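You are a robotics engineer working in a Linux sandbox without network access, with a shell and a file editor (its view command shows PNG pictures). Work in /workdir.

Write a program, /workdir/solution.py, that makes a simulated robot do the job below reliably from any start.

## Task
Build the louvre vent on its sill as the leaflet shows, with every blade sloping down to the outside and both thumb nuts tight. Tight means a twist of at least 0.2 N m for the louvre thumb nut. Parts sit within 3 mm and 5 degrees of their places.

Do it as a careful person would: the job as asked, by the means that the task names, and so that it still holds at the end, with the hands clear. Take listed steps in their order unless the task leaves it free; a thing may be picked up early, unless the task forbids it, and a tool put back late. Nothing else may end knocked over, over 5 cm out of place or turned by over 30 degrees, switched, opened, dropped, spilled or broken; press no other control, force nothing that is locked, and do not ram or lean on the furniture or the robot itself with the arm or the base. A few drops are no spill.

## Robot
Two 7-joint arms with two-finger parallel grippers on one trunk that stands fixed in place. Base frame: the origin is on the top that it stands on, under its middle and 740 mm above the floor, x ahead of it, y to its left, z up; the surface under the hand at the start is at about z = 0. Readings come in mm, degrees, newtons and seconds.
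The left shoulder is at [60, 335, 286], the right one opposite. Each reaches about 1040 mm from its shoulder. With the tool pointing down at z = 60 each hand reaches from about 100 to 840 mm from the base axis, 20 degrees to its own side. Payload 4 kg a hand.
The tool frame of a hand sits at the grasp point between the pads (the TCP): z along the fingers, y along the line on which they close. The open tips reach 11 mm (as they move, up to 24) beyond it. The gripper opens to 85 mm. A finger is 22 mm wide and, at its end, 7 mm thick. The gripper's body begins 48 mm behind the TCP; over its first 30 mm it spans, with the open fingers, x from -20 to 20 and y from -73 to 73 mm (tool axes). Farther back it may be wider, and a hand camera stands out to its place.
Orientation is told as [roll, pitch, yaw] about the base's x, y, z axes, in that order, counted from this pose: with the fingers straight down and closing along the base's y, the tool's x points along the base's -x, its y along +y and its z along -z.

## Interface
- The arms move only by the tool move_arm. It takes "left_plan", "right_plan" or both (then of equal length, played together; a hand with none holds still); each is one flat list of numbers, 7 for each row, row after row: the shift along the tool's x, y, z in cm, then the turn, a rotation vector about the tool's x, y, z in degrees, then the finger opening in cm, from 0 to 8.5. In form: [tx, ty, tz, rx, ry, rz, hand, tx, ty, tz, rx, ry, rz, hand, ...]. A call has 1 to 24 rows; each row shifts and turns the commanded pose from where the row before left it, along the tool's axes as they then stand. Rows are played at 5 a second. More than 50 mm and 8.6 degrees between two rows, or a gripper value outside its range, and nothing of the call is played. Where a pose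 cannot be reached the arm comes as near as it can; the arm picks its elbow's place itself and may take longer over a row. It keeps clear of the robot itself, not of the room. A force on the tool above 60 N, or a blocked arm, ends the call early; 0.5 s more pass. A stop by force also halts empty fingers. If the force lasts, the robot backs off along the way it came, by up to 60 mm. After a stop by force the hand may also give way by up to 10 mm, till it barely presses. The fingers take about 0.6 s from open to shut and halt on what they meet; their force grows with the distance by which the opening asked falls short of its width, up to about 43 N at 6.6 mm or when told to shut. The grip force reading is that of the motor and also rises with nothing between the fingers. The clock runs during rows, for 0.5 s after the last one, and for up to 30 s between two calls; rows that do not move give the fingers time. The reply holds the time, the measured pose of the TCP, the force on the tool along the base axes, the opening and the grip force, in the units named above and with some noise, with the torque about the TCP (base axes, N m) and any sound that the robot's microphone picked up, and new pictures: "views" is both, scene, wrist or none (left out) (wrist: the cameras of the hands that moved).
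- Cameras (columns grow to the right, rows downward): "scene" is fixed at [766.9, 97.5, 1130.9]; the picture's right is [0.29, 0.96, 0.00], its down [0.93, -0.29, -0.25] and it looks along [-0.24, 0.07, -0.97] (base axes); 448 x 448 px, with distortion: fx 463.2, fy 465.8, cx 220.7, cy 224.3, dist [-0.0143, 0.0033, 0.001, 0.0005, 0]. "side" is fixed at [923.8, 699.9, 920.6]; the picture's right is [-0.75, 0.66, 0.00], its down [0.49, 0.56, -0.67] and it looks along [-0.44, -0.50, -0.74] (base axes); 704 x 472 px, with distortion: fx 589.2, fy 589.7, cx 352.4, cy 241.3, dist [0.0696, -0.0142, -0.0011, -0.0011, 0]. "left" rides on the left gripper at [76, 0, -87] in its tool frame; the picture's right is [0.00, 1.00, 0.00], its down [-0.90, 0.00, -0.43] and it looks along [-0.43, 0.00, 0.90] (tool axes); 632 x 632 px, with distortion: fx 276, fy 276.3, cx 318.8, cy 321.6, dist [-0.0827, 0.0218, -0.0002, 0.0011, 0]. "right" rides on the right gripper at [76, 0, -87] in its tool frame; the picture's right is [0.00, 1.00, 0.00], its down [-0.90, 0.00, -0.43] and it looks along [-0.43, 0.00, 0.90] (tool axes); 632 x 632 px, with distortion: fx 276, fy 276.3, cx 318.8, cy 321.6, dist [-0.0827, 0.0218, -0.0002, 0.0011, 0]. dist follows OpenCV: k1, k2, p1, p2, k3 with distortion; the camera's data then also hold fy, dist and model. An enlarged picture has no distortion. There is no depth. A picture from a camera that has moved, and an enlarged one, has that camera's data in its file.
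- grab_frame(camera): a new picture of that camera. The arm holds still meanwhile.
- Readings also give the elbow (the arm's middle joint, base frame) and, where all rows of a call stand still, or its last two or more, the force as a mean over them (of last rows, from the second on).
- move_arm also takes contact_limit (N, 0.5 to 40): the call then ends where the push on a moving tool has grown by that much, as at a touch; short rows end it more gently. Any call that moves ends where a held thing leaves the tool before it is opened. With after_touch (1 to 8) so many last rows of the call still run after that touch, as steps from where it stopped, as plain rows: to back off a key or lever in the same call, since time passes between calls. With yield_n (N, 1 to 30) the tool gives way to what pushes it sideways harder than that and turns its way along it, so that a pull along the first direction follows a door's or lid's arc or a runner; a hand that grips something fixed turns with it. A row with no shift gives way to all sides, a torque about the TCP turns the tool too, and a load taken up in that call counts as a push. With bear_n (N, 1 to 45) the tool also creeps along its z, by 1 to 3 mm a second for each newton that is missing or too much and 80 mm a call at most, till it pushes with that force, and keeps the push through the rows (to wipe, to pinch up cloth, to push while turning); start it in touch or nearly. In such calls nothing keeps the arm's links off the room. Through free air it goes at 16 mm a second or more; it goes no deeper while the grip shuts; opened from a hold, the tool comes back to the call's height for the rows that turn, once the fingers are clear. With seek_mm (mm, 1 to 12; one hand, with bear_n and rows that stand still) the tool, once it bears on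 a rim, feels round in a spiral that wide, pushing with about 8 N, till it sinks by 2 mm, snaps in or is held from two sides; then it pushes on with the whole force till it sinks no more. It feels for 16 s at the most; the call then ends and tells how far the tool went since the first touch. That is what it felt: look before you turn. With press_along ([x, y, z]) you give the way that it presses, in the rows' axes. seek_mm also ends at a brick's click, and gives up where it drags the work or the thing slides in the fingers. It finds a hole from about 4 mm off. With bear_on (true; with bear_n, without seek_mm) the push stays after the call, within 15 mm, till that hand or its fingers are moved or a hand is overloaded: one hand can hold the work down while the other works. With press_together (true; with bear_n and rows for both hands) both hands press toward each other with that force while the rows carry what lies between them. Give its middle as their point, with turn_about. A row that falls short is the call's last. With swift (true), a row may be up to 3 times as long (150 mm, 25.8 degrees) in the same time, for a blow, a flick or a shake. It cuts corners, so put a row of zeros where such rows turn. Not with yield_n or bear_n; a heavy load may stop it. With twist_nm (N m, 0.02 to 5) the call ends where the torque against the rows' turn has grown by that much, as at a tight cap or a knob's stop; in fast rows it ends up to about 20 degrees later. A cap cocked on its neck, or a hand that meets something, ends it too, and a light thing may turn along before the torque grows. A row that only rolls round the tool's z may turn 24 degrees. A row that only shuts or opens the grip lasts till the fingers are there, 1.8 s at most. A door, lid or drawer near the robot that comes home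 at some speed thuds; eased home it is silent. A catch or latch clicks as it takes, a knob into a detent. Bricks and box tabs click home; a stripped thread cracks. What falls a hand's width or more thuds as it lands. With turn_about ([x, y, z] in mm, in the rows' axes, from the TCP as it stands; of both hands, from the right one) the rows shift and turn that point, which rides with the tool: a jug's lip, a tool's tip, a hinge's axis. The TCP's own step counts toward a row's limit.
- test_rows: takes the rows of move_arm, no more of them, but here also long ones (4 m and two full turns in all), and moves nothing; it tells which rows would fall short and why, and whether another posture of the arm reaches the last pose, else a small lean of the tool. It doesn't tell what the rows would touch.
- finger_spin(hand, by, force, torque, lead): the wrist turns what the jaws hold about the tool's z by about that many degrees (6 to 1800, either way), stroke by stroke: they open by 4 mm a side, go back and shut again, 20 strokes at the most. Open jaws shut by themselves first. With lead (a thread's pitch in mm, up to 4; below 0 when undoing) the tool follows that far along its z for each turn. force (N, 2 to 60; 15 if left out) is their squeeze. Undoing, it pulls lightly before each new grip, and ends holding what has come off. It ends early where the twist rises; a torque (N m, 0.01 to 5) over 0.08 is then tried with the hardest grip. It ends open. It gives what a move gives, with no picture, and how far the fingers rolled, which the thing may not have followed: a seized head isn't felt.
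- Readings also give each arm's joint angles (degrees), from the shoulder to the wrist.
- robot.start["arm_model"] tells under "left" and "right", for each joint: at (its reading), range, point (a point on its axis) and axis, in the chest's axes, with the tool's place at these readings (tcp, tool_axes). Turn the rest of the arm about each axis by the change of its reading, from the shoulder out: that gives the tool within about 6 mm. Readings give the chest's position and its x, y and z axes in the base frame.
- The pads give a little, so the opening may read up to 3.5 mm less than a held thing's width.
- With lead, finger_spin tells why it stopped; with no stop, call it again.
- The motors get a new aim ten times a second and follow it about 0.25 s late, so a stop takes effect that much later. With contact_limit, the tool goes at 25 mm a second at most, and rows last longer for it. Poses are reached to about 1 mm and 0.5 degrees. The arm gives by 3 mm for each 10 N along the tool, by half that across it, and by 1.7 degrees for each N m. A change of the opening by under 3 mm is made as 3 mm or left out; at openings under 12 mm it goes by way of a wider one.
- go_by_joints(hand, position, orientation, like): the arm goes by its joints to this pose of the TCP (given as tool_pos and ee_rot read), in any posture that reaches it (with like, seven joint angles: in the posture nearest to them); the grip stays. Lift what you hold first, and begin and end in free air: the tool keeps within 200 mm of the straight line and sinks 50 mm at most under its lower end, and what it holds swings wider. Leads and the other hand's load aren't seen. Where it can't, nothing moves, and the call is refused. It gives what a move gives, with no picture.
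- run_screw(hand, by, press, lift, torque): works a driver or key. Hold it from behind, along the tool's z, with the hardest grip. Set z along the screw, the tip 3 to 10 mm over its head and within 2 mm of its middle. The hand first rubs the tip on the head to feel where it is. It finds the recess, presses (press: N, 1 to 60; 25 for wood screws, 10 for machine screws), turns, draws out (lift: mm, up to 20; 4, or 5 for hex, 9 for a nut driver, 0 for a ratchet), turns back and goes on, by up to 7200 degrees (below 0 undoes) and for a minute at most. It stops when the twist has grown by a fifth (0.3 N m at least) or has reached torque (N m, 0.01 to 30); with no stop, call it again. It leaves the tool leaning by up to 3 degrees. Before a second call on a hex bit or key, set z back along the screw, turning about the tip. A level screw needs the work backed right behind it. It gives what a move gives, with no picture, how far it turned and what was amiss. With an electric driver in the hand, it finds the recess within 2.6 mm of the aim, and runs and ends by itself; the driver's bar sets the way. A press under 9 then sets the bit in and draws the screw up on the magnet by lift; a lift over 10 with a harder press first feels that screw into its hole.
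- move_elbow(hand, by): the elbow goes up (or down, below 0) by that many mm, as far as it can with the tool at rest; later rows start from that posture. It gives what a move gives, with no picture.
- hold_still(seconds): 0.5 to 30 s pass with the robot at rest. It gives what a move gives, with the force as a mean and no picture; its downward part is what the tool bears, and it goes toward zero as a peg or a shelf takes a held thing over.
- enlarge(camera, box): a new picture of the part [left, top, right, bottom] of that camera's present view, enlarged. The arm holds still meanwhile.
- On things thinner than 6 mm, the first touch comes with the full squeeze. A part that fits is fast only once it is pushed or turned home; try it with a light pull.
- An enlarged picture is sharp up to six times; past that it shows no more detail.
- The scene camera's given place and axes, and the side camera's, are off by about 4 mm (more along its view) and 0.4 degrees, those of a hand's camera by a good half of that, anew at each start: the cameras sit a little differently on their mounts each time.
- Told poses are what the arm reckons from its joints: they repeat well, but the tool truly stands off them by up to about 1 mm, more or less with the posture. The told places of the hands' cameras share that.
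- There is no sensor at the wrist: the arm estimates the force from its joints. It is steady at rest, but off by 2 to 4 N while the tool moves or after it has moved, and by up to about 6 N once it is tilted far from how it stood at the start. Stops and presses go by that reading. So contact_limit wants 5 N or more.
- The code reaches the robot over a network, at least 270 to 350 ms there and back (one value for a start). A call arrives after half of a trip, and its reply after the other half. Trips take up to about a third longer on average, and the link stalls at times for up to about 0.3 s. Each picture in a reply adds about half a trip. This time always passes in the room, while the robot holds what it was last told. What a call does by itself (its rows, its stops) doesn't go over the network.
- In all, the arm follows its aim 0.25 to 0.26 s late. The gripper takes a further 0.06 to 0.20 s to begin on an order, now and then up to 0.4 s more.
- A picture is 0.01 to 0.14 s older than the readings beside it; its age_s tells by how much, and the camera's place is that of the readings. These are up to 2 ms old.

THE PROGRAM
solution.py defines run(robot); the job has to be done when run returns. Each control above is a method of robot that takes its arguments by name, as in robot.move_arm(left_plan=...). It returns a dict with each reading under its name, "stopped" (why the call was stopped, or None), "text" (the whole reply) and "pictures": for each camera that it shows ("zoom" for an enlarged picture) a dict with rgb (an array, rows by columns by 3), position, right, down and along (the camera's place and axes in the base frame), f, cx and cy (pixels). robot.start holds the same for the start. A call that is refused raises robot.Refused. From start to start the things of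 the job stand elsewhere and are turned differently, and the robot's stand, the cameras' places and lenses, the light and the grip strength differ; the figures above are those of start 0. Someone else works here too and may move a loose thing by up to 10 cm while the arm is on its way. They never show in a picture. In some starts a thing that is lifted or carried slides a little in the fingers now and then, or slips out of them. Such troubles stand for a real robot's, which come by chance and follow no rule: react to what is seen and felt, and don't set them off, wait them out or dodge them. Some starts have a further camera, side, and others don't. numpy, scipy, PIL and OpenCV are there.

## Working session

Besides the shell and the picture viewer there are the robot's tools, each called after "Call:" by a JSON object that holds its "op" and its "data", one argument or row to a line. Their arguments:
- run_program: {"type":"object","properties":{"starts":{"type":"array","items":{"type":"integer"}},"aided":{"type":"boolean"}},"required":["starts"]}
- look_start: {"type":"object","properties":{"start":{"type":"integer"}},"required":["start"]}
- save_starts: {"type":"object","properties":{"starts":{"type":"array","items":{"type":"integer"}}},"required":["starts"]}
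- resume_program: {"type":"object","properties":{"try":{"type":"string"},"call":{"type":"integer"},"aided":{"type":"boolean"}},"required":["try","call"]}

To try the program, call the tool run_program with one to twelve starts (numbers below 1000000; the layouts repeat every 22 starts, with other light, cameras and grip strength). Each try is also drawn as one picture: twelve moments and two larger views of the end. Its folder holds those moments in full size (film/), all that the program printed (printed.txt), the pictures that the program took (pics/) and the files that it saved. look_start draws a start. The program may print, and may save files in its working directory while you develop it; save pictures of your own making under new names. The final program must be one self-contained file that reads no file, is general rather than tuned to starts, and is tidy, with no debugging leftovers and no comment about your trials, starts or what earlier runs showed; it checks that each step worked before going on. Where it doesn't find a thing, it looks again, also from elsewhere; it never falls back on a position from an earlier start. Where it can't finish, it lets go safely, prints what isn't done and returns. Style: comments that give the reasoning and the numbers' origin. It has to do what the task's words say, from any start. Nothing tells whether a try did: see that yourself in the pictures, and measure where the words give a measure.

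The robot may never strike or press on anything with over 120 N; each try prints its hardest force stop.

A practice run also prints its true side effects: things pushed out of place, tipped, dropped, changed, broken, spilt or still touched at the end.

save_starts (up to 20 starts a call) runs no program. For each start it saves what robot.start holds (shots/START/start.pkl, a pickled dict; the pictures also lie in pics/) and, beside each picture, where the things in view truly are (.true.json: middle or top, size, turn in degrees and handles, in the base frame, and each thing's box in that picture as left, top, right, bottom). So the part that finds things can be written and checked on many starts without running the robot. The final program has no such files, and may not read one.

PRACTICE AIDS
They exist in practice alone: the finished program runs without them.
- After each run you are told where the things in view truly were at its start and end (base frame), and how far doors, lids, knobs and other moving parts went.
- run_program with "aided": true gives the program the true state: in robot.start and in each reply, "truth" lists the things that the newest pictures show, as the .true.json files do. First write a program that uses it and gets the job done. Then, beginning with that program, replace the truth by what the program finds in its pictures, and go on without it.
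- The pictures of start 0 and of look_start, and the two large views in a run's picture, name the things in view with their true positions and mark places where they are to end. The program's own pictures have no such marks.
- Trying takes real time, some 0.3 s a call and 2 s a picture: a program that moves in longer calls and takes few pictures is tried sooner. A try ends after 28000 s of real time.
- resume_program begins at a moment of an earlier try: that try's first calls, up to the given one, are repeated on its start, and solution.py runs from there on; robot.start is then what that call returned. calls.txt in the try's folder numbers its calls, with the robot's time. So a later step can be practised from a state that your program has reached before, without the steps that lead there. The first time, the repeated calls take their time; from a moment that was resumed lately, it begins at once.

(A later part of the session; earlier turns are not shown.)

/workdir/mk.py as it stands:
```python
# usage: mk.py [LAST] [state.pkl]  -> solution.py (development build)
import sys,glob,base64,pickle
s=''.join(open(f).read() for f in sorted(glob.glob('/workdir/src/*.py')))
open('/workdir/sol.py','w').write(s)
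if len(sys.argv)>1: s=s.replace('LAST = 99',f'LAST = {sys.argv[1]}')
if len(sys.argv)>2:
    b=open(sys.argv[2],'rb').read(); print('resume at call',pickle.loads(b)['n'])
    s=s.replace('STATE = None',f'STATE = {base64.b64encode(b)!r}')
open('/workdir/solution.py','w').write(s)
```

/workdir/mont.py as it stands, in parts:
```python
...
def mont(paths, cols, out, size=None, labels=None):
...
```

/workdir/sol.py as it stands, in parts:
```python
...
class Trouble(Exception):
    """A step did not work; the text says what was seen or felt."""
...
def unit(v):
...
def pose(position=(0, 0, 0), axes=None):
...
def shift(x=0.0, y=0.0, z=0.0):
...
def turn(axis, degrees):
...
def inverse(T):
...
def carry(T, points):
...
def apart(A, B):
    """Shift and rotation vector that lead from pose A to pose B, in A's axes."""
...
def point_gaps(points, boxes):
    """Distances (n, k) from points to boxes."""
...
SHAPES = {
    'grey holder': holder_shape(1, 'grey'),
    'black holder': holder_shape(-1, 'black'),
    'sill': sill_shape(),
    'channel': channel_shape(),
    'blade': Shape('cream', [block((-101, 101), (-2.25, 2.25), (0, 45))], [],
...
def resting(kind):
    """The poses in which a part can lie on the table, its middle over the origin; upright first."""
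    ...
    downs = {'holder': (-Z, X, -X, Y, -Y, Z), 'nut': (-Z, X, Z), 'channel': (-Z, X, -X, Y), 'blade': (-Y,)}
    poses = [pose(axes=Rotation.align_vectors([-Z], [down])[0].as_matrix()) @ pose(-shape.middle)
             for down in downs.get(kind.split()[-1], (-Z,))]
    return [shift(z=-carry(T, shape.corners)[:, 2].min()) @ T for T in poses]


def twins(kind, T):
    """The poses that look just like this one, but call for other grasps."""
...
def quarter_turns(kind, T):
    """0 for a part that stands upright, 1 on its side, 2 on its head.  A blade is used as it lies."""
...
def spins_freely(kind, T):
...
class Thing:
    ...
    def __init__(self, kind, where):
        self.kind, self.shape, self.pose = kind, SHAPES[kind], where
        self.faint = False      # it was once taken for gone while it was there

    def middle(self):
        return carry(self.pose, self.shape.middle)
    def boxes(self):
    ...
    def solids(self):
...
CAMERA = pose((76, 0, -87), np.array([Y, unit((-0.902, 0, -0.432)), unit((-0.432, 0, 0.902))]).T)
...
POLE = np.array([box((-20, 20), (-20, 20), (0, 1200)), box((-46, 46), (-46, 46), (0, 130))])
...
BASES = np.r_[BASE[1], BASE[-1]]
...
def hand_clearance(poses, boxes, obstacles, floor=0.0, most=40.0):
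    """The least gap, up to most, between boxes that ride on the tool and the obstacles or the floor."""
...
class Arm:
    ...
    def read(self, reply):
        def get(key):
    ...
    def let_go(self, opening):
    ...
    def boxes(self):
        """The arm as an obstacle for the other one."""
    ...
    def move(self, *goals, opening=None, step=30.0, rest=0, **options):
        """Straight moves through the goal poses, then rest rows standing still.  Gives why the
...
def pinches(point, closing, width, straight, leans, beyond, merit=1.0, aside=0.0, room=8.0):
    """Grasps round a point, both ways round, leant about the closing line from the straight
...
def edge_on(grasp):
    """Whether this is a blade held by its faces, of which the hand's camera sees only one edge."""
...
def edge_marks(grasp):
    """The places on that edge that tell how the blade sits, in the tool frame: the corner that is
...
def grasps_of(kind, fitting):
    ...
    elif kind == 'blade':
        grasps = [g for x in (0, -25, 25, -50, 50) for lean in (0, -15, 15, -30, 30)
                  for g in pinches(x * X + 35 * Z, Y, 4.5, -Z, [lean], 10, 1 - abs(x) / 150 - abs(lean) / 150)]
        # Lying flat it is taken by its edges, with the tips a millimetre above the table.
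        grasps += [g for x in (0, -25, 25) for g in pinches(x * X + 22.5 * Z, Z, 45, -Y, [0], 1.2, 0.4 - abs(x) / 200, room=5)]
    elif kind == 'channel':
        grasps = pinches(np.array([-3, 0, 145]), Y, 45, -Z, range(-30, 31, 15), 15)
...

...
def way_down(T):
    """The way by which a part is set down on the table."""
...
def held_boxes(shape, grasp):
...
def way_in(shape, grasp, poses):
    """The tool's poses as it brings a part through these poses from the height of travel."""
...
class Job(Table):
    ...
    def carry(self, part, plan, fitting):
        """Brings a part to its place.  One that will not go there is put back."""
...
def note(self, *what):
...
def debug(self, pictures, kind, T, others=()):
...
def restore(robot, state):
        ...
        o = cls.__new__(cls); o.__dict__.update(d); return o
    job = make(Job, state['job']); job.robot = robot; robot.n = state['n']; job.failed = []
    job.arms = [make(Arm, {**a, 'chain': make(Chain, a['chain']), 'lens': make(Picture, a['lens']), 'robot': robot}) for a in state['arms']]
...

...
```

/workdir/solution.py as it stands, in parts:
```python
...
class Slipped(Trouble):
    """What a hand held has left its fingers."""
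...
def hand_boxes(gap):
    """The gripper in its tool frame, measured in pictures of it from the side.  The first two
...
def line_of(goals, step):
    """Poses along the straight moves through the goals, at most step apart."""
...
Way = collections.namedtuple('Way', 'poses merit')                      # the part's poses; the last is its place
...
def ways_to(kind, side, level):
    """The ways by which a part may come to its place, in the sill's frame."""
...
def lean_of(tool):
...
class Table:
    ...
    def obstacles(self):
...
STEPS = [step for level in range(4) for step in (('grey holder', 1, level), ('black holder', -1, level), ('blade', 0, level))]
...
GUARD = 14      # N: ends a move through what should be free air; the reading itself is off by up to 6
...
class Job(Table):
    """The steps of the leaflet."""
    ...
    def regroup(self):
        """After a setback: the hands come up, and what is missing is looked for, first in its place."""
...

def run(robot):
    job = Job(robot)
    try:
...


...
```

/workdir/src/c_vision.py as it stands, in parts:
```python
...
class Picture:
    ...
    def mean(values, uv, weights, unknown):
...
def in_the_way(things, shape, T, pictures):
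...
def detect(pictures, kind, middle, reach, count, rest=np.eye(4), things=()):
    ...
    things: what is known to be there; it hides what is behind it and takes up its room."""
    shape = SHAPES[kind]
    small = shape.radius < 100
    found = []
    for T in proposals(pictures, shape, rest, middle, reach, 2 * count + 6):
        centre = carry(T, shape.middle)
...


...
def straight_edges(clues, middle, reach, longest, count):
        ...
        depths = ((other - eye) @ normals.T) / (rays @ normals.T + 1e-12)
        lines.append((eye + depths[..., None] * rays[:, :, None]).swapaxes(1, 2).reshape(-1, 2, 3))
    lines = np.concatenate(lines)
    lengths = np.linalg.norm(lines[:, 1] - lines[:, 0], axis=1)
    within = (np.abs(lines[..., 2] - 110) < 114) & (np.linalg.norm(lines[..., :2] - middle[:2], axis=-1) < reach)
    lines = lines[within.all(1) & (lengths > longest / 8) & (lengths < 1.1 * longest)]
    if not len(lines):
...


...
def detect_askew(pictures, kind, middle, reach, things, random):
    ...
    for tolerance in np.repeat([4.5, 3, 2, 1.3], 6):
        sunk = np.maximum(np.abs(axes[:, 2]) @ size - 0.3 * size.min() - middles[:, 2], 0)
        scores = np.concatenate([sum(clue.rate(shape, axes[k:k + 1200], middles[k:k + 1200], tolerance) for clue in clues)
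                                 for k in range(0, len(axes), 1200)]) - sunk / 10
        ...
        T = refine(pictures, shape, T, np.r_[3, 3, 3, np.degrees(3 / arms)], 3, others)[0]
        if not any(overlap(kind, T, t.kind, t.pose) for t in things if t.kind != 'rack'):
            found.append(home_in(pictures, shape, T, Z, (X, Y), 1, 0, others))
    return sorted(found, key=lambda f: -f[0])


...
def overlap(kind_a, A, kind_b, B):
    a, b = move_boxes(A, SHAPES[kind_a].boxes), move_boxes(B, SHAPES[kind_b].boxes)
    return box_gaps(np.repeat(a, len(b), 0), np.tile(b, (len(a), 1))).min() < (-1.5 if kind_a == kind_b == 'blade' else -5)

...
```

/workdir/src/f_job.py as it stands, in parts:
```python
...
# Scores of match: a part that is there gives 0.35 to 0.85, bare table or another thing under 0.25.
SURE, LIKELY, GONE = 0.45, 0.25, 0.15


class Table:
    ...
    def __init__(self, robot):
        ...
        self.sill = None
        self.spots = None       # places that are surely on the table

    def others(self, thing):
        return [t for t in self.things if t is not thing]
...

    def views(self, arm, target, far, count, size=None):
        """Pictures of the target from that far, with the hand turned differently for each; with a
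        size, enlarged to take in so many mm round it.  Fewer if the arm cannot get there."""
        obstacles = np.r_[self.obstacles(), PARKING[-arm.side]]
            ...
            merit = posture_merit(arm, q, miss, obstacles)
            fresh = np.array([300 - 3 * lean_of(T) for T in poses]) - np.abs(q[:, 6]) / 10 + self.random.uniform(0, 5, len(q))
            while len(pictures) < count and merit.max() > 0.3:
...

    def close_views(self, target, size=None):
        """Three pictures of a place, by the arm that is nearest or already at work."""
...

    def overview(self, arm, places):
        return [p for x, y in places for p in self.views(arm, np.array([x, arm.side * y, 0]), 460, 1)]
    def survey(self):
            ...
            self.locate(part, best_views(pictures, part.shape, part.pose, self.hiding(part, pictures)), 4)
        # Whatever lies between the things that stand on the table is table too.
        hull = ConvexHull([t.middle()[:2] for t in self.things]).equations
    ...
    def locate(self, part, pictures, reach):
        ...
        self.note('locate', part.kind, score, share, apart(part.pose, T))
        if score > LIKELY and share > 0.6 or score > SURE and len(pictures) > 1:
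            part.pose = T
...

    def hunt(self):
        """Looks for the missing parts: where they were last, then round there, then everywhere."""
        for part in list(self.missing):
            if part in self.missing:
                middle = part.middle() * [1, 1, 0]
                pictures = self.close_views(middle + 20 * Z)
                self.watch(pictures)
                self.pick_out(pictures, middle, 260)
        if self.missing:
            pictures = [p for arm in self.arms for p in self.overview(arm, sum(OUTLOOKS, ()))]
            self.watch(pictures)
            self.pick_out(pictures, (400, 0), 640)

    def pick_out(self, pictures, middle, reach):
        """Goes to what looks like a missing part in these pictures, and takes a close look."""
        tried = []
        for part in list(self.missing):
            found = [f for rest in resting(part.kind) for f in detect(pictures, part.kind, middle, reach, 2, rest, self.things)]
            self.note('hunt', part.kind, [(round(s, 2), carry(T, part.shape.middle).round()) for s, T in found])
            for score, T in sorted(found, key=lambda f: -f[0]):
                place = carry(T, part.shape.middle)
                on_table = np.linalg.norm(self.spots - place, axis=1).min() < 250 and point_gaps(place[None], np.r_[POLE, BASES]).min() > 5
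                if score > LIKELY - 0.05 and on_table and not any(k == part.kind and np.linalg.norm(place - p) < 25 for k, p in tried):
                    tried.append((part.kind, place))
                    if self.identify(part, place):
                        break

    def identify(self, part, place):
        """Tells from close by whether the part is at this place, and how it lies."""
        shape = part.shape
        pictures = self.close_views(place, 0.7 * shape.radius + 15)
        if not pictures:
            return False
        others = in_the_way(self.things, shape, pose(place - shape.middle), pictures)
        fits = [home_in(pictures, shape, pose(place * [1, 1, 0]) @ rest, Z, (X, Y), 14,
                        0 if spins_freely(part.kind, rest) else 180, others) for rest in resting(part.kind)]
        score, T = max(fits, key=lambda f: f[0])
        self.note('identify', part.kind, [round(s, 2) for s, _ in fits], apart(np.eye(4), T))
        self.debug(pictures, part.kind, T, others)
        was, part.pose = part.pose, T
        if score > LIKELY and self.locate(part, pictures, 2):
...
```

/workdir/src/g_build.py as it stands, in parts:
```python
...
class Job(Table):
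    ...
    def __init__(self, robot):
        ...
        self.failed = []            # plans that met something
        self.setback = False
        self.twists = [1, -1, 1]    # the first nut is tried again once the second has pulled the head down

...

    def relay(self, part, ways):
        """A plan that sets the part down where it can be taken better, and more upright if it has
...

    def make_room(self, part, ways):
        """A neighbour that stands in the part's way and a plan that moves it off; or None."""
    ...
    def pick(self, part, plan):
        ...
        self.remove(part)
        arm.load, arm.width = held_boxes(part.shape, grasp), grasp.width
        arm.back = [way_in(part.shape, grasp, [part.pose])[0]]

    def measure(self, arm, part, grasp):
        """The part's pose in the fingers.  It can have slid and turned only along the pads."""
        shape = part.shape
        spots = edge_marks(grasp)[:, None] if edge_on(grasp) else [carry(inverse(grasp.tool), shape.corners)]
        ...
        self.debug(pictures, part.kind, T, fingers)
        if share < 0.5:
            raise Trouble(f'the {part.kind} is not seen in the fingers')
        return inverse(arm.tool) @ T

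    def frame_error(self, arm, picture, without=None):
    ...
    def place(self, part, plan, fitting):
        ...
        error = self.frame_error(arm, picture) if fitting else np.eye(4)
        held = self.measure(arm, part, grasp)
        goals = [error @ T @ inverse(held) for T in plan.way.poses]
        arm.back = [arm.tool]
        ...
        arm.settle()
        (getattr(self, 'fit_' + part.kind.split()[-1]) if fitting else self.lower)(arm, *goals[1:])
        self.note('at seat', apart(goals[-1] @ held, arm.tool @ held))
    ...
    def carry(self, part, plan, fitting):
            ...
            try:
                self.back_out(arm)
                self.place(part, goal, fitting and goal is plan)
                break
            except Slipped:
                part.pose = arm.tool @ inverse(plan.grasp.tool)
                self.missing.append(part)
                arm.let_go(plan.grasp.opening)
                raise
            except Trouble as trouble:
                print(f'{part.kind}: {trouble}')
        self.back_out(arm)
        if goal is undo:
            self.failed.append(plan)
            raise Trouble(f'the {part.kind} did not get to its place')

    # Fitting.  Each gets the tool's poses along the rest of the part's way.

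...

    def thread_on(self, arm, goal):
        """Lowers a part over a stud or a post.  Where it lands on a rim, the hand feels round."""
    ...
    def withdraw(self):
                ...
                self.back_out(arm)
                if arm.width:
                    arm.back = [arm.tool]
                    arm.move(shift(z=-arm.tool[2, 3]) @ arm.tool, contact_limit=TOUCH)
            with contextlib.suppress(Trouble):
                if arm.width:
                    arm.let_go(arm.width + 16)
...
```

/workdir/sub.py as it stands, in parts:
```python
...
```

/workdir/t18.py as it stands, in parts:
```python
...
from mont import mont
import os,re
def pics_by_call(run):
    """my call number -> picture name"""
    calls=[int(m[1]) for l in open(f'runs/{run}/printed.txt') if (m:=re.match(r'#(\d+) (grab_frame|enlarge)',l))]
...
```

View /workdir/v/n1.jpg

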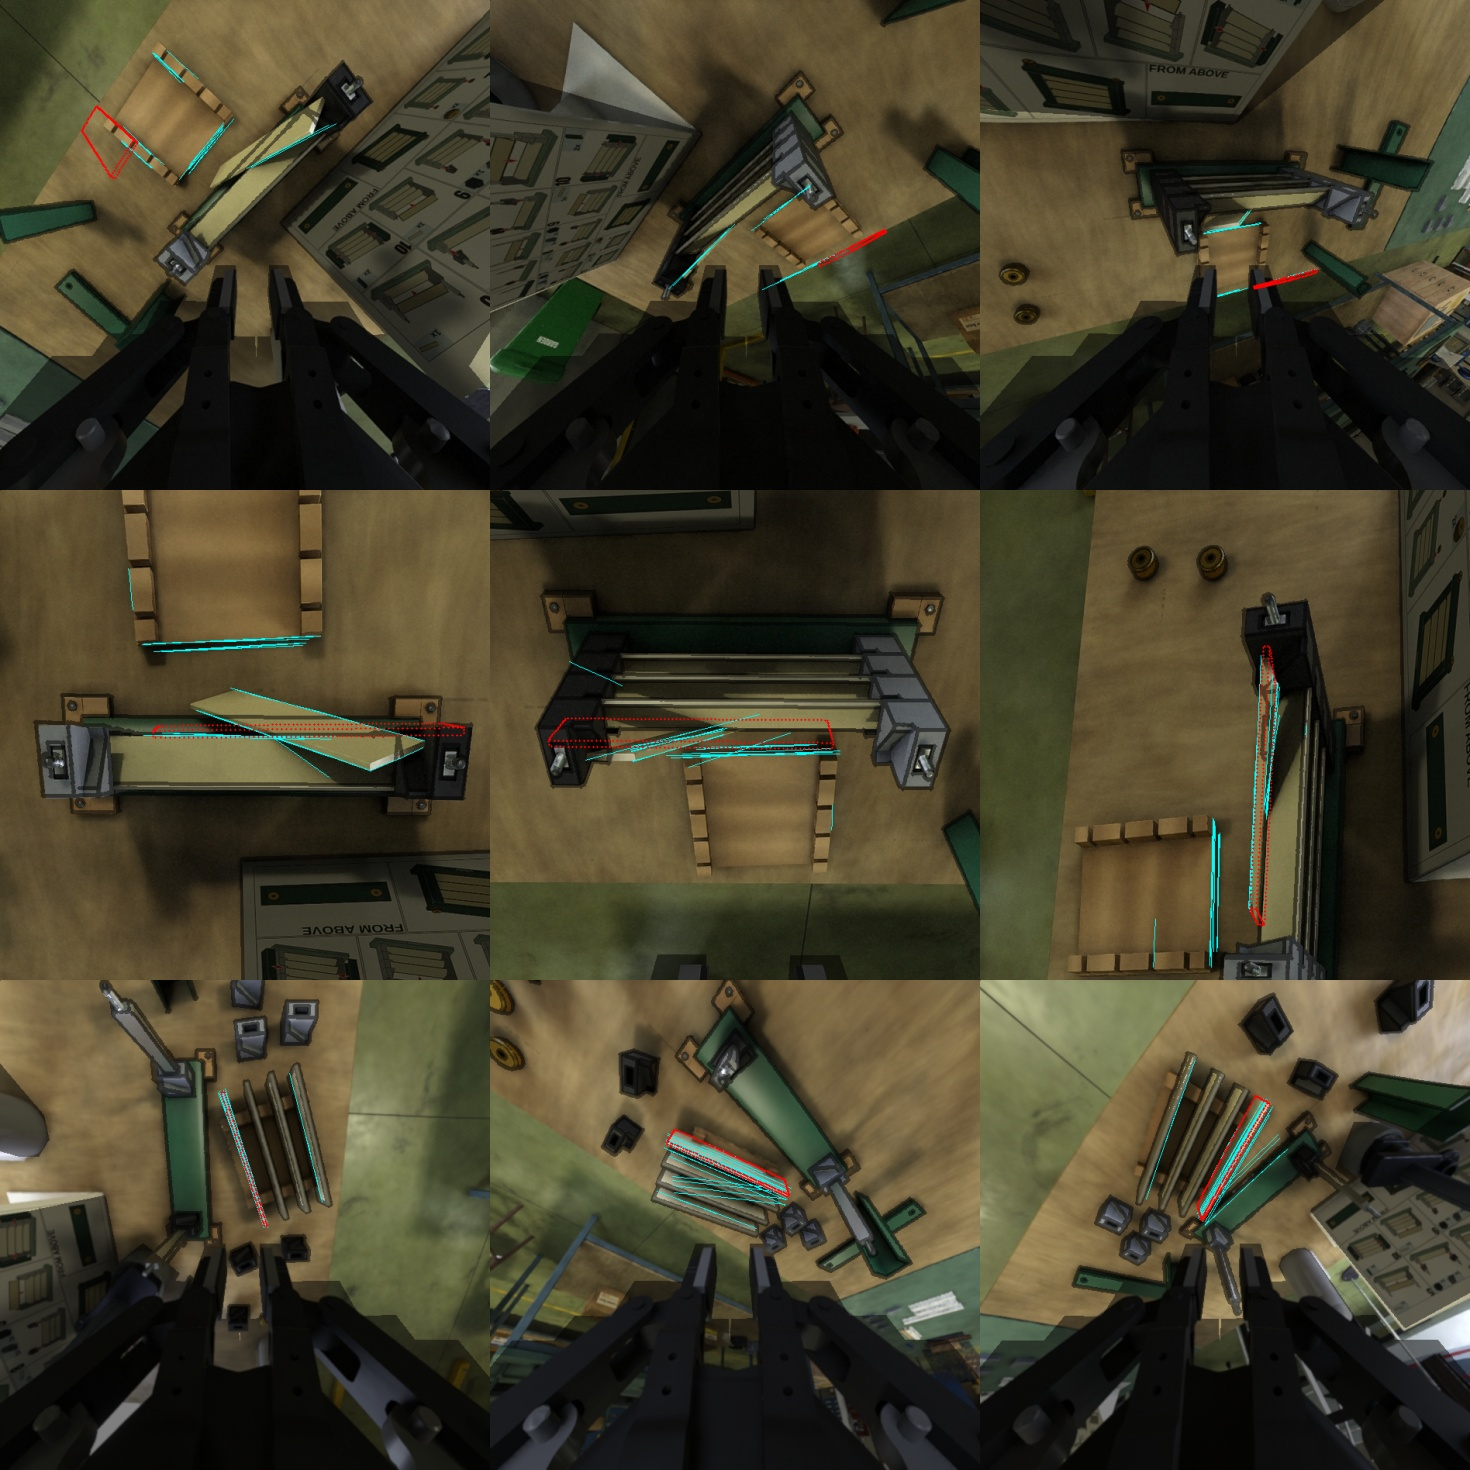

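```bash
cd /workdir && cat > t21.py <<'EOF'
from t20 import *
run='021_start254'; job=job_of(f'runs/{run}/state_413.pkl')
sol.overlap=lambda *a: False
ims=[]
f=trial(run,job,(416,418,420),'blade',(350,170),200,ims)
for s,T in f: print(round(s,2),carry(T,SHAPES['blade'].middle),T[:3,0],[ (t.kind,round(float(hand_clearance(T[None],SHAPES['blade'].boxes,t.boxes(),-99)[0]),1)) for t in job.things if hand_clearance(T[None],SHAPES['blade'].boxes,t.boxes(),-99)[0]<0])
f=trial(run,job,(416,418,420,422,424,427),'blade',(350,170),200,None)
f=trial(run,job,(422,424,427,429,431,433,435,437,439),'blade',(350,170),260,ims)
mont(ims,3,'v/n1.jpg',400)
EOF
python3 t21.py
```

```text
021_start254 blade (416, 418, 420) 3.6 s
    0.38 [376.1 143.9  93.5] [-0.22 -0.57  0.79] [-0.29  0.81  0.51]
    0.26 [336.  123.6 105.4] [ 0.15 -0.54 -0.83] [-0.24  0.79 -0.56]
    0.21 [347.  168.8 162.2] [ 0. -1.  0.] [-0.75 -0.    0.66]
0.38 [376.12 143.92  93.45] [-0.22 -0.57  0.79] [('sill', -3.6), ('blade', -1.1), ('black holder', -10.7)]
0.26 [336.03 123.61 105.44] [ 0.15 -0.54 -0.83] [('sill', -10.7), ('black holder', -22.6), ('blade', -19.9), ('black holder', -9.4), ('blade', -14.0), ('blade', -6.7)]
0.21 [347.02 168.82 162.19] [ 0. -1.  0.] [('grey holder', -8.6), ('black holder', -10.5)]
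0.18 [367.92 134.36 119.64] [-0.02 -1.    0.04] [('black holder', -0.3), ('black holder', -8.2), ('blade', -2.4), ('black holder', -5.7)]
0.13 [367.46 176.28 115.81] [-0.18 -0.69  0.7 ] [('blade', -4.1)]
0.12 [356.83 148.35 143.6 ] [-0.26 -0.65  0.72] [('blade', -6.2)]
021_start254 blade (416, 418, 420, 422, 424, 427) 7.1 s
    0.37 [376.6 143.7  92.7] [ 0.22  0.57 -0.79] [-0.28  0.81  0.51]
    0.18 [355.4 140.7 115. ] [-0.13 -0.88  0.45] [0.28 0.41 0.87]
    0.17 [377.  165.   68.4] [-0.06  0.99 -0.15] [ 0.06 -0.15 -0.99]Traceback (most recent call last):
  File "/workdir/t21.py", line 8, in <module>
    f=trial(run,job,(422,424,427,429,431,433,435,437,439),'blade',(350,170),260,ims)
  File "/workdir/t20.py", line 12, in trial
    f=detect_askew(P,kind,np.array(middle,float),reach,things,job.random); print(run,kind,ns,round(time.time()-t,1),'s')
  File "/workdir/sol.py", line 778, in detect_askew
    for line in straight_edges(clues, middle, reach, 2 * size.max(), 40) if kind != 'nut' else ():
                ~~~~~~~~~~~~~~^^^^^^^^^^^^^^^^^^^^^^^^^^^^^^^^^^^^^^^^^^
  File "/workdir/sol.py", line 751, in straight_edges
    said = sum(clue.edges(points, unit(run)[:, None], 1.4).mean(1) for clue in clues)
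  File "/workdir/sol.py", line 751, in <genexpr>
    said = sum(clue.edges(points, unit(run)[:, None], 1.4).mean(1) for clue in clues)
               ~~~~~~~~~~^^^^^^^^^^^^^^^^^^^^^^^^^^^^^^^^^
  File "/workdir/sol.py", line 703, in edges
    return np.maximum(said, 0.2 * picture.sample(self.hides, uv, False) - 0.3) * picture.sample(self.open, uv, False)
                                  ~~~~~~~~~~~~~~^^^^^^^^^^^^^^^^^^^^^^^
  File "/workdir/sol.py", line 420, in sample
    out = cv2.remap(image, maps, None, cv2.INTER_LINEAR if smooth else cv2.INTER_NEAREST,
                    borderMode=cv2.BORDER_REPLICATE if smooth else cv2.BORDER_CONSTANT)
cv2.error: OpenCV(4.12.0) /io/opencv/modules/imgproc/src/imgwarp.cpp:1713: error: (-215:Assertion failed) dst.cols < SHRT_MAX && dst.rows < SHRT_MAX && src.cols < SHRT_MAX && src.rows < SHRT_MAX in function 'remap'
```

```bash
cd /workdir && python3 - <<'EOF'
from sub import sub
sub('c_',"(len(a), 1))).min() < (-1.5 if kind_a == kind_b == 'blade' else -5)","(len(a), 1))).min() < (8 if kind_a == kind_b == 'blade' else -5)")
sub('c_','''        lines.append((eye + depths[..., None] * rays[:, :, None]).swapaxes(1, 2).reshape(-1, 2, 3))
    lines = np.concatenate(lines)
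''','''        ends = (eye + depths[..., None] * rays[:, :, None]).swapaxes(1, 2)
        # The second segment has to show the same stretch of the line, or nearly.
        shared = (unit(ends.mean(2) - other) * unit(others.mean(1))).sum(-1) > (unit(others[:, 0]) * unit(others[:, 1])).sum(1)
        lines.append(ends[shared])
    lines = np.concatenate(lines)
''')
sub('c_','''    lines = lines[within.all(1) & (lengths > longest / 8) & (lengths < 1.1 * longest)]''','''    lines = lines[within.all(1) & (lengths > longest / 8) & (lengths < 1.1 * longest)][:30000]''')
sub('c_','''        sunk = np.maximum(np.abs(axes[:, 2]) @ size - 0.3 * size.min() - middles[:, 2], 0)
''','''        sunk = np.maximum((axes[:, 2] @ (shape.middle - shape.corners).T).max(1) - middles[:, 2], 0)
''')
sub('c_','''        if not any(overlap(kind, T, t.kind, t.pose) for t in things if t.kind != 'rack'):
            found.append(home_in(pictures, shape, T, Z, (X, Y), 1, 0, others))
    return sorted(found, key=lambda f: -f[0])
''','''        if can_rest(shape, T, things):
            found.append(home_in(pictures, shape, T, Z, (X, Y), 1, 0, others))
    return sorted(found, key=lambda f: -f[0])


def can_rest(shape, T, things):
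    """Whether a part in this pose would touch the table or a known thing, and reach into neither."""
    body, edges = carry(T, shape.inside), carry(T, shape.points)
    buried = [(body @ planes[:, :3].T + planes[:, 3]).max(1) < -0.5 for thing in things for planes in thing.solids()]
    gap = hand_clearance(T[None], shape.boxes, np.concatenate([t.boxes() for t in things]))[0]
    return edges[:, 2].min() > -2.5 and np.any(buried, 0).mean() < 0.07 and gap < 6
''')
sub('b_',"""    poses = [pose(axes=Rotation.align_vectors([-Z], [down])[0].as_matrix()) @ pose(-shape.middle)
             for down in downs.get(kind.split()[-1], (-Z,))]
    return [shift(z=-carry(T, shape.corners)[:, 2].min()) @ T for T in poses]
""","""    poses = [pose(axes=Rotation.align_vectors([-Z], [down])[0].as_matrix()) @ pose(-shape.middle)
             for down in downs.get(kind.split()[-1], (-Z,))]
    return [shift(z=-carry(T, shape.corners)[:, 2].min()) @ T for T in poses]
""")
sub('e_','''        grasps = [g for x in (0, -25, 25, -50, 50) for lean in (0, -15, 15, -30, 30)
                  for g in pinches(x * X + 35 * Z, Y, 4.5, -Z, [lean], 10, 1 - abs(x) / 150 - abs(lean) / 150)]
        # Lying flat it is taken by its edges, with the tips a millimetre above the table.
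        grasps += [g for x in (0, -25, 25) for g in pinches(x * X + 22.5 * Z, Z, 45, -Y, [0], 1.2, 0.4 - abs(x) / 200, room=5)]
''','''        def by_faces(places, leans):
            return [g for x in places for lean in leans
                    for g in pinches(x * X + 35 * Z, Y, 4.5, -Z, [lean], 10, (1 - abs(x) / 150) * (1 - abs(lean) / 150))]

        def by_edges(places, leans):
            # The tips stay a millimetre above a table on which it lies flat.
            return [g for x in places for lean in leans
                    for g in pinches(x * X + 22.5 * Z, Z, 45, -Y, [lean], 1.2, 0.4 - abs(x) / 400 - abs(lean) / 400, room=5)]

        # For fitting, a corner has to be in the camera's view, which reaches 49 degrees off its axis.
        grasps = [g for g in by_faces((0, -25, 25, -50, 50), (0, -15, 15, -30, 30))
                  if unit(carry(inverse(CAMERA), edge_marks(g)[0]))[2] > np.cos(np.radians(46))]
        grasps += by_edges((0, -25, 25), [0])
        spare = by_faces((0, -40, 40, -80, 80), range(-60, 61, 20)) + by_edges((-55, 55, -85, 85), (0, -25, 25))
''')
sub('f_','''        self.spots = None       # places that are surely on the table
''','''        self.spots = None       # places that are surely on the table
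        self.slots = []         # the poses of the blades in their rack
''')
sub('f_','''        # Whatever lies between the things''','''        self.slots = [t.pose for t in self.loose if t.kind == 'blade']
        # Whatever lies between the things''')
sub('f_','''    def views(self, arm, target, far, count, size=None):
        """Pictures of the target from that far, with the hand turned differently for each; with a
        size, enlarged to take in so many mm round it.  Fewer if the arm cannot get there."""''','''    def views(self, arm, target, far, count, size=None, whim=5):
        """Pictures of the target from that far, with the hand turned differently for each; with a
        size, enlarged to take in so many mm round it.  Fewer if the arm cannot get there.
        With more whim, the first view is less often the plain one from above."""''')
sub('f_',"self.random.uniform(0, 5, len(q))","self.random.uniform(0, whim, len(q))")
s=open('src/f_job.py').read()
a=s.index('    def close_views('); b=s.index('    def overview(')
s=s[:a]+'''    def close_views(self, target, size=None, count=3, whim=5):
        """Pictures of a place, by the arm that is nearest or already at work."""
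        pictures = []
        for arm in sorted(self.arms, key=lambda a: np.linalg.norm(target - a.chain.shoulder) + 200 * a.parked):
            pictures += self.views(arm, target, 360, count - len(pictures), size, whim)
        return pictures

'''+s[b:]
a=s.index('    def hunt(self):')
s=s[:a]+'''    def hunt(self):
        """Looks for the missing parts: round where they were last, then everywhere.  Each new
        search for a part looks from other sides."""
        wanted = [part for part in self.missing if part.searches < SEARCHES]
        for part in wanted:
            if part in self.missing:
                middle = part.middle() * [1, 1, 0]
                pictures = self.close_views(middle + 30 * Z, 170 if part.searches % 2 else None,
                                            5 if part.searches else 4, 5 + 150 * part.searches)
                part.searches += 1
                self.watch(pictures)
                self.pick_out(pictures, middle, 260)
        if any(part in self.missing for part in wanted):
            pictures = [p for arm in self.arms for p in self.overview(arm, sum(OUTLOOKS, ()))]
            self.watch(pictures)
            self.pick_out(pictures, np.array([400, 0, 0]), 640)

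    def pick_out(self, pictures, middle, reach):
        """Goes to what looks like a missing part in these pictures, and takes a close look."""
        tried = []
        for part in list(self.missing):
            found = [f for rest in resting(part.kind) for f in detect(pictures, part.kind, middle, reach, 2, rest, self.things)]
            if max(found, key=lambda f: f[0], default=[0])[0] < SURE:
                found += detect_askew(pictures, part.kind, middle, reach, self.things, self.random)[:2]
            self.note('hunt', part.kind, [(round(s, 2), carry(T, part.shape.middle).round().tolist()) for s, T in found if s > 0.15])
            for score, T in sorted(found, key=lambda f: -f[0])[:5]:
                place = carry(T, part.shape.middle)
                on_table = (np.linalg.norm((self.spots - place)[:, :2], axis=1).min() < 250
                            and point_gaps(place[None], np.r_[POLE, BASES]).min() > 5)
                if score > LIKELY - 0.05 and on_table and not any(k == part.kind and np.linalg.norm(place - p) < 25 for k, p in tried):
                    tried.append((part.kind, place))
                    if self.identify(part, T):
                        break

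    def identify(self, part, guess):
        """Tells from close by whether the part is where this guess has it, and how it lies."""
        shape = part.shape
        place = carry(guess, shape.middle)
        pictures = self.close_views(place, 0.7 * shape.radius + 15, 4)
        if len(pictures) < 2:
            return False
        others = in_the_way(self.things, shape, guess, pictures)
        rests = [pose(place * [1, 1, 0]) @ T for T in resting(part.kind)]
        fits = [home_in(pictures, shape, T, Z, (X, Y), 14, 0 if spins_freely(part.kind, T) else 180, others) for T in rests]
        # A pose on the bare table is the likelier one, and is taken unless another fits clearly better.
        askew = detect_askew(pictures, part.kind, place, shape.radius + 25, self.things, self.random)
        askew.append(home_in(pictures, shape, refine(pictures, shape, guess, (2,) * 6, 3, others)[0], Z, (X, Y), 1, 0, others))
        fits += [(score - 0.06, T) for score, T in askew]
        score, T = max((f for f in fits if can_rest(shape, f[1], self.things)), key=lambda f: f[0], default=(0, guess))
        share = refine(pictures, shape, T, (0.5,) * 6, 2, others)[1]
        self.note('identify', part.kind, [round(s, 2) for s, _ in fits], share, carry(T, shape.middle), T[:3, 0], T[:3, 2])
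        self.debug(pictures, part.kind, T, others)
        if score < LIKELY or share < 0.45:
            return False
        part.faint = np.linalg.norm(part.middle() - carry(T, shape.middle)) < 5
        part.pose, part.searches = T, 0
        self.missing.remove(part)
        self.add(part)
        return True


'''
s=s.replace('''SURE, LIKELY, GONE = 0.45, 0.25, 0.15
''','''SURE, LIKELY, GONE = 0.45, 0.25, 0.15
SEARCHES = 4    # for one missing part
''').replace("if score > LIKELY and share > 0.6 or score > SURE and len(pictures) > 1:","if score > LIKELY and share > 0.6 or score > SURE and len(pictures) > 1 or part.faint and score > GONE and share > 0.45:")
open('src/f_job.py','w').write(s)
sub('b_','''        self.faint = False      # it was once taken for gone while it was there
''','''        self.faint = False      # it was once taken for gone while it was there
        self.searches = 0       # how often it has been looked for in vain
''')
sub('c_','''    shape = SHAPES[kind]
    clues = [Clues(''','''    shape = SHAPES[kind]
    if len(pictures) < 2:
        return []
    clues = [Clues(''')
# relay, carry
s=open('src/g_build.py').read()
a=s.index('    def relay(self'); b=s.index('    def make_room(')
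s=s[:a]+'''    def stands(self, part, spot, quarters):
        """The poses in which the part has room on this spot, so many quarter turns off upright.
        For no spot: in the rack's free slots."""
        if spot is None:
            poses = [slot @ turn(Z, yaw) for slot in self.slots for yaw in (0, 180)]
        else:
            poses = [pose(spot) @ turn(Z, yaw) @ T for T in resting(part.kind) if quarter_turns(part.kind, T) == quarters
                     for yaw in range(0, 360, 45)]
        around = np.concatenate([t.boxes() for t in self.others(part) if spot is not None or t.kind != 'rack'])
        return [T for T in poses if hand_clearance(T[None], part.shape.boxes, around, -np.inf)[0] > (2 if spot is None else 8)]

    def relay(self, part, ways):
        """A plan that sets the part down where it can be taken better, and more upright if it has
        fallen over; or None.  It is worth as much as its worse half."""
        lying = quarter_turns(part.kind, part.pose)
        best = None
        for spot in [None] * (part.kind == 'blade') + self.free_spots(part):
            goals = ways if lying < 2 else [way_down(T) for T in self.stands(part, spot, 0)]
            onward = {}
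            for plan in itertools.islice(self.plans(part, self.stands(part, spot, max(lying - 1, 0)), goals, lying < 2), 30):
                for T in twins(part.kind, plan.start)[:2]:
                    onward.setdefault(T.round(3).tobytes(), way_down(T)._replace(merit=np.sqrt(plan.merit)))
            plan = next(self.plans(part, [part.pose], list(onward.values()), False), None)
            if plan and (not best or plan.merit > best.merit):
                best = plan
            if best and best.merit > 0.2:
                break
        return best

'''+s[b:]
s=s.replace('''        arm.load, arm.width = held_boxes(part.shape, grasp), grasp.width
        arm.back = [way_in(part.shape, grasp, [part.pose])[0]]
''','''        arm.load, arm.width = held_boxes(part.shape, grasp), grasp.width
        arm.back = [way_in(part.shape, grasp, [part.pose])[0]]
        # Edge on, depth is told only by the edge's width, with an error of some mm.  But that error
        # stays the same, and here the pose is known: so only what changes from now on counts.
        self.skew = inverse(self.measure(arm, part, grasp)[0] @ grasp.tool) if edge_on(grasp) else np.eye(4)
''')
s=s.replace('''        """The part's pose in the fingers.  It can have slid and turned only along the pads."""''','''        """The part's pose in the fingers, and the share of its edges that bears that out.  It can
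        have slid and turned only along the pads."""''')
s=s.replace('''        if share < 0.5:
            raise Trouble(f'the {part.kind} is not seen in the fingers')
        return inverse(arm.tool) @ T
''','''        return inverse(arm.tool) @ T, share
''')
s=s.replace('''        held = self.measure(arm, part, grasp)
''','''        held, share = self.measure(arm, part, grasp)
        held = self.skew @ held if share > 0.45 else inverse(grasp.tool)
        slide = np.abs(apart(np.eye(4), held @ grasp.tool))
        self.note('slide', slide)
        if fitting and share <= 0.45:
            raise Trouble('it is not seen clearly in the fingers')
        if fitting and edge_on(grasp) and (slide > (2, 2, 3, 2, 2, 2)).any():
            raise Trouble('it has slid in the fingers')
''')
s=s.replace("if fitting else self.lower)(arm","if fitting else self.set_down)(arm")
s=s.replace('''            except Trouble as trouble:
                print(f'{part.kind}: {trouble}')
        self.back_out(arm)
        if goal is undo:
''','''            except Trouble as trouble:
                print(f'{part.kind}: {trouble}')
        if arm.width:
            self.put_down(arm)
            self.missing.append(part)
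        self.back_out(arm)
        if goal is undo:
''')
s=s.replace('''    # Fitting.  Each gets''','''    def put_down(self, arm):
        """The last resort: what the hand holds goes straight down till it touches, and is let go."""
        arm.back.append(arm.tool)
        arm.move(shift(z=-hand_clearance(arm.tool[None], arm.load, (), most=np.inf)[0] - 2) @ arm.tool, contact_limit=TOUCH)
        arm.let_go(arm.width + 16)

    # Fitting.  Each gets''')
s=s.replace('''    def thread_on(self''','''    def set_down(self, arm, goal):
        if self.lower(arm, goal) > 6:
            raise Trouble('it meets something on its way down')

    def thread_on(self''')
s=s.replace('''                self.back_out(arm)
                if arm.width:
                    arm.back = [arm.tool]
                    arm.move(shift(z=-arm.tool[2, 3]) @ arm.tool, contact_limit=TOUCH)
            with contextlib.suppress(Trouble):
                if arm.width:
                    arm.let_go(arm.width + 16)
                self.back_out(arm)
''','''                if arm.width:
                    self.put_down(arm)
            with contextlib.suppress(Trouble):
                self.back_out(arm)
''')
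s=s.replace('''        self.setback = False
        self.twists =''','''        self.skew = np.eye(4)       # corrects the measured pose of what is held
        self.setback = False
        self.twists =''',1)
open('src/g_build.py','w').write(s)
sub('z_',"job.failed = []","job.failed = []; vars(job).setdefault('slots', [])")
EOF
python3 mk.py; python3 t20.py; (python3 t9.py 0 1 2 3 4 5 & python3 t9.py 6 7 8 9 10 & python3 t9.py 11 12 13 14 15 16 & python3 t9.py 17 18 19 20 21; wait) 2>&1 | sed -E 's/ (gre|bla):([lr][0-9.]+\/[0-9]+) (gre|bla):[lr][0-9.]+\/[0-9]+ bla:/ B:/g' | cut -c1-200; nproc
```

```text
021_start254 blade (422, 424, 427) 3.6 s
    0.15 [536.6 262.3  82.8] [-0.71 -0.16  0.69] [ 0.13 -0.99 -0.11]
    0.12 [543.1 322.7  76. ] [-0.66 -0.41  0.64] [-0.3   0.91  0.28]
021_start254 blade (416, 418, 420) 3.4 s
    0.38 [376.1 143.9  93.5] [-0.22 -0.57  0.79] [-0.29  0.81  0.51]
    0.17 [370.3 135.3 117. ] [-0.06  0.99  0.16] [-0.17 -0.16  0.97]
    0.15 [363.  171.3 132.3] [-0.22 -0.58  0.78] [-0.02 -0.8  -0.6 ]
021_start249 blade (106, 108, 111) 3.5 s
    0.6 [289.6   8.8  30.4] [-0.45 -0.9  -0.  ] [-0. -0.  1.]
    0.38 [270.6 -28.4  30.3] [0.45 0.89 0.  ] [ 0. -0.  1.]
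    0.37 [309.8  50.4  30.6] [-0.44 -0.9  -0.  ] [-0. -0.  1.]
17 B:l0.66/35 B:l0.66/35 B:l0.66/35 B:l0.70/35 cha:l0.33/0 cha:r0.31/0 hea:r0.68/0 nut:r0.86/0 24
18 B:l0.64/35 B:l0.64/35 B:l0.64/35 B:l0.67/35 cha:r0.33/0 cha:r0.31/0 hea:r0.43/15 nut:r1.00/0 21
11 gre:l0.61/45 RELAY-bla:l0.29/15 bla:l0.19/40 B:l0.25/30 B:r0.50/35 B:r0.86/25 bla:l0.37/38 cha:l0.32/0 cha:l0.14/30 hea:l0.80/0 nut:l0.41/0 55
6 B:r0.46/25 gre:l0.61/40 RELAY-bla:r0.39/10 bla:r0.34/35 bla:r0.46/25 gre:l0.35/40 RELAY-bla:l0.37/15 bla:r0.49/35 B:l0.84/0 bla:r0.50/25 cha:l0.31/0 cha:l0.16/15 hea:l0.80/0 nut:l0.94/0 57
19 B:l0.64/35 B:l0.64/35 B:l0.64/35 B:l0.67/35 cha:r0.33/0 cha:r0.28/0 hea:r0.80/0 nut:r0.85/0 24
0 B:r0.35/25 B:r0.37/35 gre:l0.58/40 RELAY-bla:r0.22/30 bla:r0.49/35 B:l0.86/25 bla:l0.39/38 cha:l0.33/0 cha:l0.24/0 hea:l0.73/0 nut:l0.81/0 69
1 B:l0.63/35 B:l0.63/35 B:l0.63/35 B:l0.67/35 cha:r0.33/0 cha:r0.32/0 hea:r0.80/0 nut:r0.83/0 24
7 B:r0.46/25 B:r0.46/25 B:r0.47/25 B:r0.50/25 cha:l0.33/0 cha:l0.13/15 hea:l0.80/0 RELAY-nut:l0.73/30 nut:l1.00/0 37
2 B:l0.67/35 B:l0.67/35 B:l0.67/35 B:l0.71/35 cha:r0.33/0 cha:r0.29/0 hea:r0.41/15 nut:r0.93/0 25
8 B:l0.63/35 B:l0.63/35 B:l0.63/35 B:l0.66/35 cha:l0.33/0 cha:r0.33/0 hea:r0.80/0 nut:r1.00/0 27
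20 RELAY-gre:l0.72/5 B:l0.62/35 B:l0.62/35 B:l0.62/35 B:l0.66/35 cha:r0.33/0 cha:r0.31/0 RELAY-hea:r0.14/15 hea:r0.80/0 nut:r0.98/0 56
12 B:r0.36/38 B:r0.34/38 B:r0.28/47 gre:l0.84/0 RELAY-cha:l0.98/15 bla:r0.76/30 bla:l0.40/38 cha:l0.28/0 cha:l0.29/0 hea:l0.80/0 RELAY-nut:l0.73/30 nut:l1.00/0 84
9 B:l0.65/35 B:l0.65/35 B:l0.65/35 gre:r0.85/20 RELAY-bla:r0.44/30 bla:r0.86/25 bla:l0.69/35 cha:r0.33/0 cha:r0.26/0 hea:r0.80/0 nut:r1.00/0 28
3 RELAY-gre:r0.59/10 gre:r0.35/40 RELAY-bla:r0.42/5 bla:l0.47/40 B:r0.28/30 B:l0.35/25 B:r0.40/20 bla:l0.67/35 cha:l0.33/0 cha:r0.32/0 hea:r0.53/0 nut:r1.00/0 32
13 B:l0.63/35 B:l0.63/35 B:l0.63/35 gre:r0.85/20 RELAY-bla:r0.54/15 bla:l0.86/25 bla:l0.66/35 cha:r0.33/0 cha:r0.26/0 hea:r0.76/0 nut:r0.88/0 29
4 B:l0.65/35 B:l0.65/35 B:l0.65/35 B:l0.69/35 cha:l0.33/0 cha:r0.33/0 hea:r0.61/0 nut:r1.00/0 24
21 B:l0.65/35 B:l0.65/35 B:l0.65/35 gre:l0.32/20 RELAY-cha:r1.00/0 bla:r0.85/20 bla:l0.68/35 cha:r0.33/0 cha:r0.33/0 hea:r0.80/0 nut:r0.81/0 51
14 RELAY-gre:r0.67/5 B:l0.66/35 B:l0.66/35 B:l0.66/35 gre:r0.82/15 RELAY-bla:r0.54/15 bla:r0.86/25 bla:l0.70/35 cha:r0.33/0 cha:r0.33/0 hea:r0.78/0 nut:r0.97/0 23
5 B:l0.62/35 B:l0.62/35 B:l0.62/35 B:l0.65/35 cha:r0.33/0 cha:r0.28/0 hea:r0.77/0 nut:r1.00/0 20
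10 B:l0.65/35 B:l0.65/35 RELAY-gre:r0.46/0 B:l0.65/35 gre:r0.85/20 RELAY-cha:r1.00/0 bla:r0.86/25 bla:l0.68/35 cha:l0.33/0 cha:r0.33/0 hea:r0.69/0 nut:r1.00/0 49
15 B:l0.65/35 B:l0.65/35 B:l0.65/35 RELAY-gre:l0.14/30 B:l0.69/35 cha:r0.33/0 cha:r0.33/0 hea:r0.65/0 nut:r0.87/0 28
16 B:l0.63/35 B:l0.63/35 B:l0.63/35 B:l0.67/35 cha:r0.33/0 cha:r0.33/0 hea:r0.78/0 nut:r0.86/0 10
2
```

```bash
cd /workdir
python3 - <<'EOF'
from sub import sub
sub('z_','''def run(robot):
    import builtins''','''DROPS = 0
final_pick, final_survey = Job.pick, Job.survey

def let_fall(job, part, plan):
    arm, rnd, kind = plan.arm, job.dice, part.kind
    h = rnd.uniform(55, 110); arm.move(shift(z=h) @ arm.aim, contact_limit=GUARD)
    if kind == 'blade':
        T = shift(*rnd.uniform(-25, 25, 2)) @ pose(arm.aim[:3, 3]) @ turn(Z, rnd.uniform(-25, 25)) @ pose(-arm.aim[:3, 3]) @ arm.aim @ turn(X, rnd.uniform(-15, 15))
        options = [T]
    else:
        a = {'nut': 58, 'channel': 20, 'head': 12}.get(kind, 55)
        options = [arm.aim @ turn(Y, s * a) for s in rnd.permutation([1, -1])] + [arm.aim @ turn(X, 35 * s) for s in (1, -1)]
    boxes = np.r_[hand_boxes(plan.grasp.opening), arm.load]
    for T in options:
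        if hand_clearance(line_of([arm.aim, T], 10), boxes, np.r_[job.obstacles(), BASES]).min() > 5 and lean_of(T) < 70:
            arm.back.append(arm.aim); arm.move(T, contact_limit=GUARD); break
    part.pose = arm.tool @ inverse(plan.grasp.tool); job.missing.append(part); arm.let_go(plan.grasp.opening + 10)
    raise Slipped(f'DEV dropped the {kind} from {h:.0f} at {part.middle().round()}')

def pick(self, part, plan):
    final_pick(self, part, plan)
    if part.kind in getattr(self, 'victims', ()):
        self.victims.remove(part.kind); let_fall(self, part, plan)
Job.pick = pick

def survey(self):
    final_survey(self)
    if not DROPS: return
    self.dice = np.random.default_rng(int(abs(self.robot.start['left_tool_pos'][0]) * 10) + DROPS)
    for kind in ['nut', self.dice.choice(['grey holder', 'black holder']), self.dice.choice(['channel', 'channel', 'head'])]:
        kind = str(kind); self.victims = [kind]
        ways = [Way([self.sill.pose @ T for T in w.poses], w.merit) for w in ways_to(*next(s for s in STEPS if s[0] == kind))]
        options = [(t, next(self.plans(t, [t.pose], [way_down(t.pose)], True), None)) for t in self.loose if t.kind == kind]
        options = [o for o in options if o[1]]
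        if not options: continue
        part, plan = options[self.dice.integers(len(options))]; setback = False
        for k in range(8):
            self.note('STAGE', k)
            try:
                if k == 0: self.carry(part, plan, False)
                elif setback or part in self.missing: setback = False; self.regroup()
                elif lean_of(part.pose @ turn(X, 180)) < 3 and part.pose[2, 3] < 3 or kind == 'channel' and abs(part.pose[2, 2]) > 0.998:
                    print(f'DEV {kind} stands at {part.middle().round()}'); break
                else:
                    plan = self.relay(part, ways)
                    print(f'DEV {kind} lies {part.middle().round()} z-axis {part.pose[:3, 2].round(2)}; relay {plan and (round(plan.merit, 2), plan.grasp.width)}')
                    if not plan: break
                    self.carry(part, plan, False)
            except Trouble as trouble:
                print(f'setback: {trouble}'); setback = True
    self.victims = ['blade']
Job.survey = survey

def run(robot):
    import builtins''')
s=open('mk.py').read()
s=s.replace("if len(sys.argv)>1:","import os\ns=s.replace('DROPS = 0','DROPS = '+os.environ.get('DROPS','0'))\nif len(sys.argv)>1:",1)
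open('mk.py','w').write(s)
EOF
DROPS=1 python3 mk.py 6 && python3 -m pyflakes solution.py 2>/dev/null | head; cat > t22.py <<'EOF'
# planner check: can a fallen part be righted?
from t9 import *
job=make_job(int(sys.argv[1])); job.slots=[t.pose for t in job.loose if t.kind=='blade']
for kind in ('nut','grey holder','channel','blade'):
    part=[t for t in job.loose if t.kind==kind][0]; home=part.pose
    step=next(s for s in STEPS if s[0]==kind); step=step[:2]+(1,) if kind=='blade' else step
    ways=[Way([job.sill.pose@T for T in w.poses],w.merit) for w in ways_to(*step)]
    spot=job.free_spots(part)[0]
    for k,rest in enumerate(resting(kind)):
        if k==0 and kind!='blade': continue
        part.pose=pose(spot)@turn(Z,30)@rest; t0=time.time(); out=[]
        for n in range(3):
            if next(job.plans(part,[part.pose],ways,True),None): out.append('fit'); break
            pl=job.relay(part,ways)
            if not pl: out.append('NONE'); break
            out.append(f'{pl.merit:.2f}/w{pl.grasp.width}/{lean_of(pl.start@pl.grasp.tool):.0f},{lean_of(pl.way.poses[-1]@pl.grasp.tool):.0f}'); part.pose=pl.way.poses[-1]
        print(sys.argv[1],kind,k,out,round(time.time()-t0),flush=True)
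    part.pose=home
EOF
(timeout 500 python3 t22.py 1 & timeout 500 python3 t22.py 12; wait) 2>&1 | sort -s -k1,1
```

```text
1 nut 1 ['0.28/w26.4/45,45', 'fit'] 3
1 nut 2 ['NONE'] 15
1 grey holder 1 ['0.24/w40/45,45', 'fit'] 1
1 grey holder 2 ['NONE'] 6
1 grey holder 3 ['NONE'] 5
1 grey holder 4 ['0.13/w31/45,45', 'fit'] 6
1 grey holder 5 ['0.06/w31/45,45', '0.24/w31/60,30', 'fit'] 37
1 channel 1 ['0.46/w45/30,60', 'fit'] 2
1 channel 2 ['0.46/w45/30,60', 'fit'] 2
1 channel 3 ['0.50/w32/30,60', 'fit'] 1
1 blade 0 ['NONE'] 4
12 nut 1 ['0.00/w26.4/45,45', 'fit'] 13
12 nut 2 ['0.12/w26.4/60,30', '0.37/w26.4/60,30', 'fit'] 14
12 grey holder 1 ['0.17/w40/30,60', 'fit'] 6
12 grey holder 2 ['NONE'] 5
12 grey holder 3 ['NONE'] 5
12 grey holder 4 ['0.21/w31/45,45', 'fit'] 1
12 grey holder 5 ['NONE'] 24
12 channel 1 ['0.63/w45/30,60', 'fit'] 1
12 channel 2 ['0.62/w45/30,60', 'fit'] 2
12 channel 3 ['0.50/w32/30,60', 'fit'] 1
12 blade 0 ['fit'] 0
```

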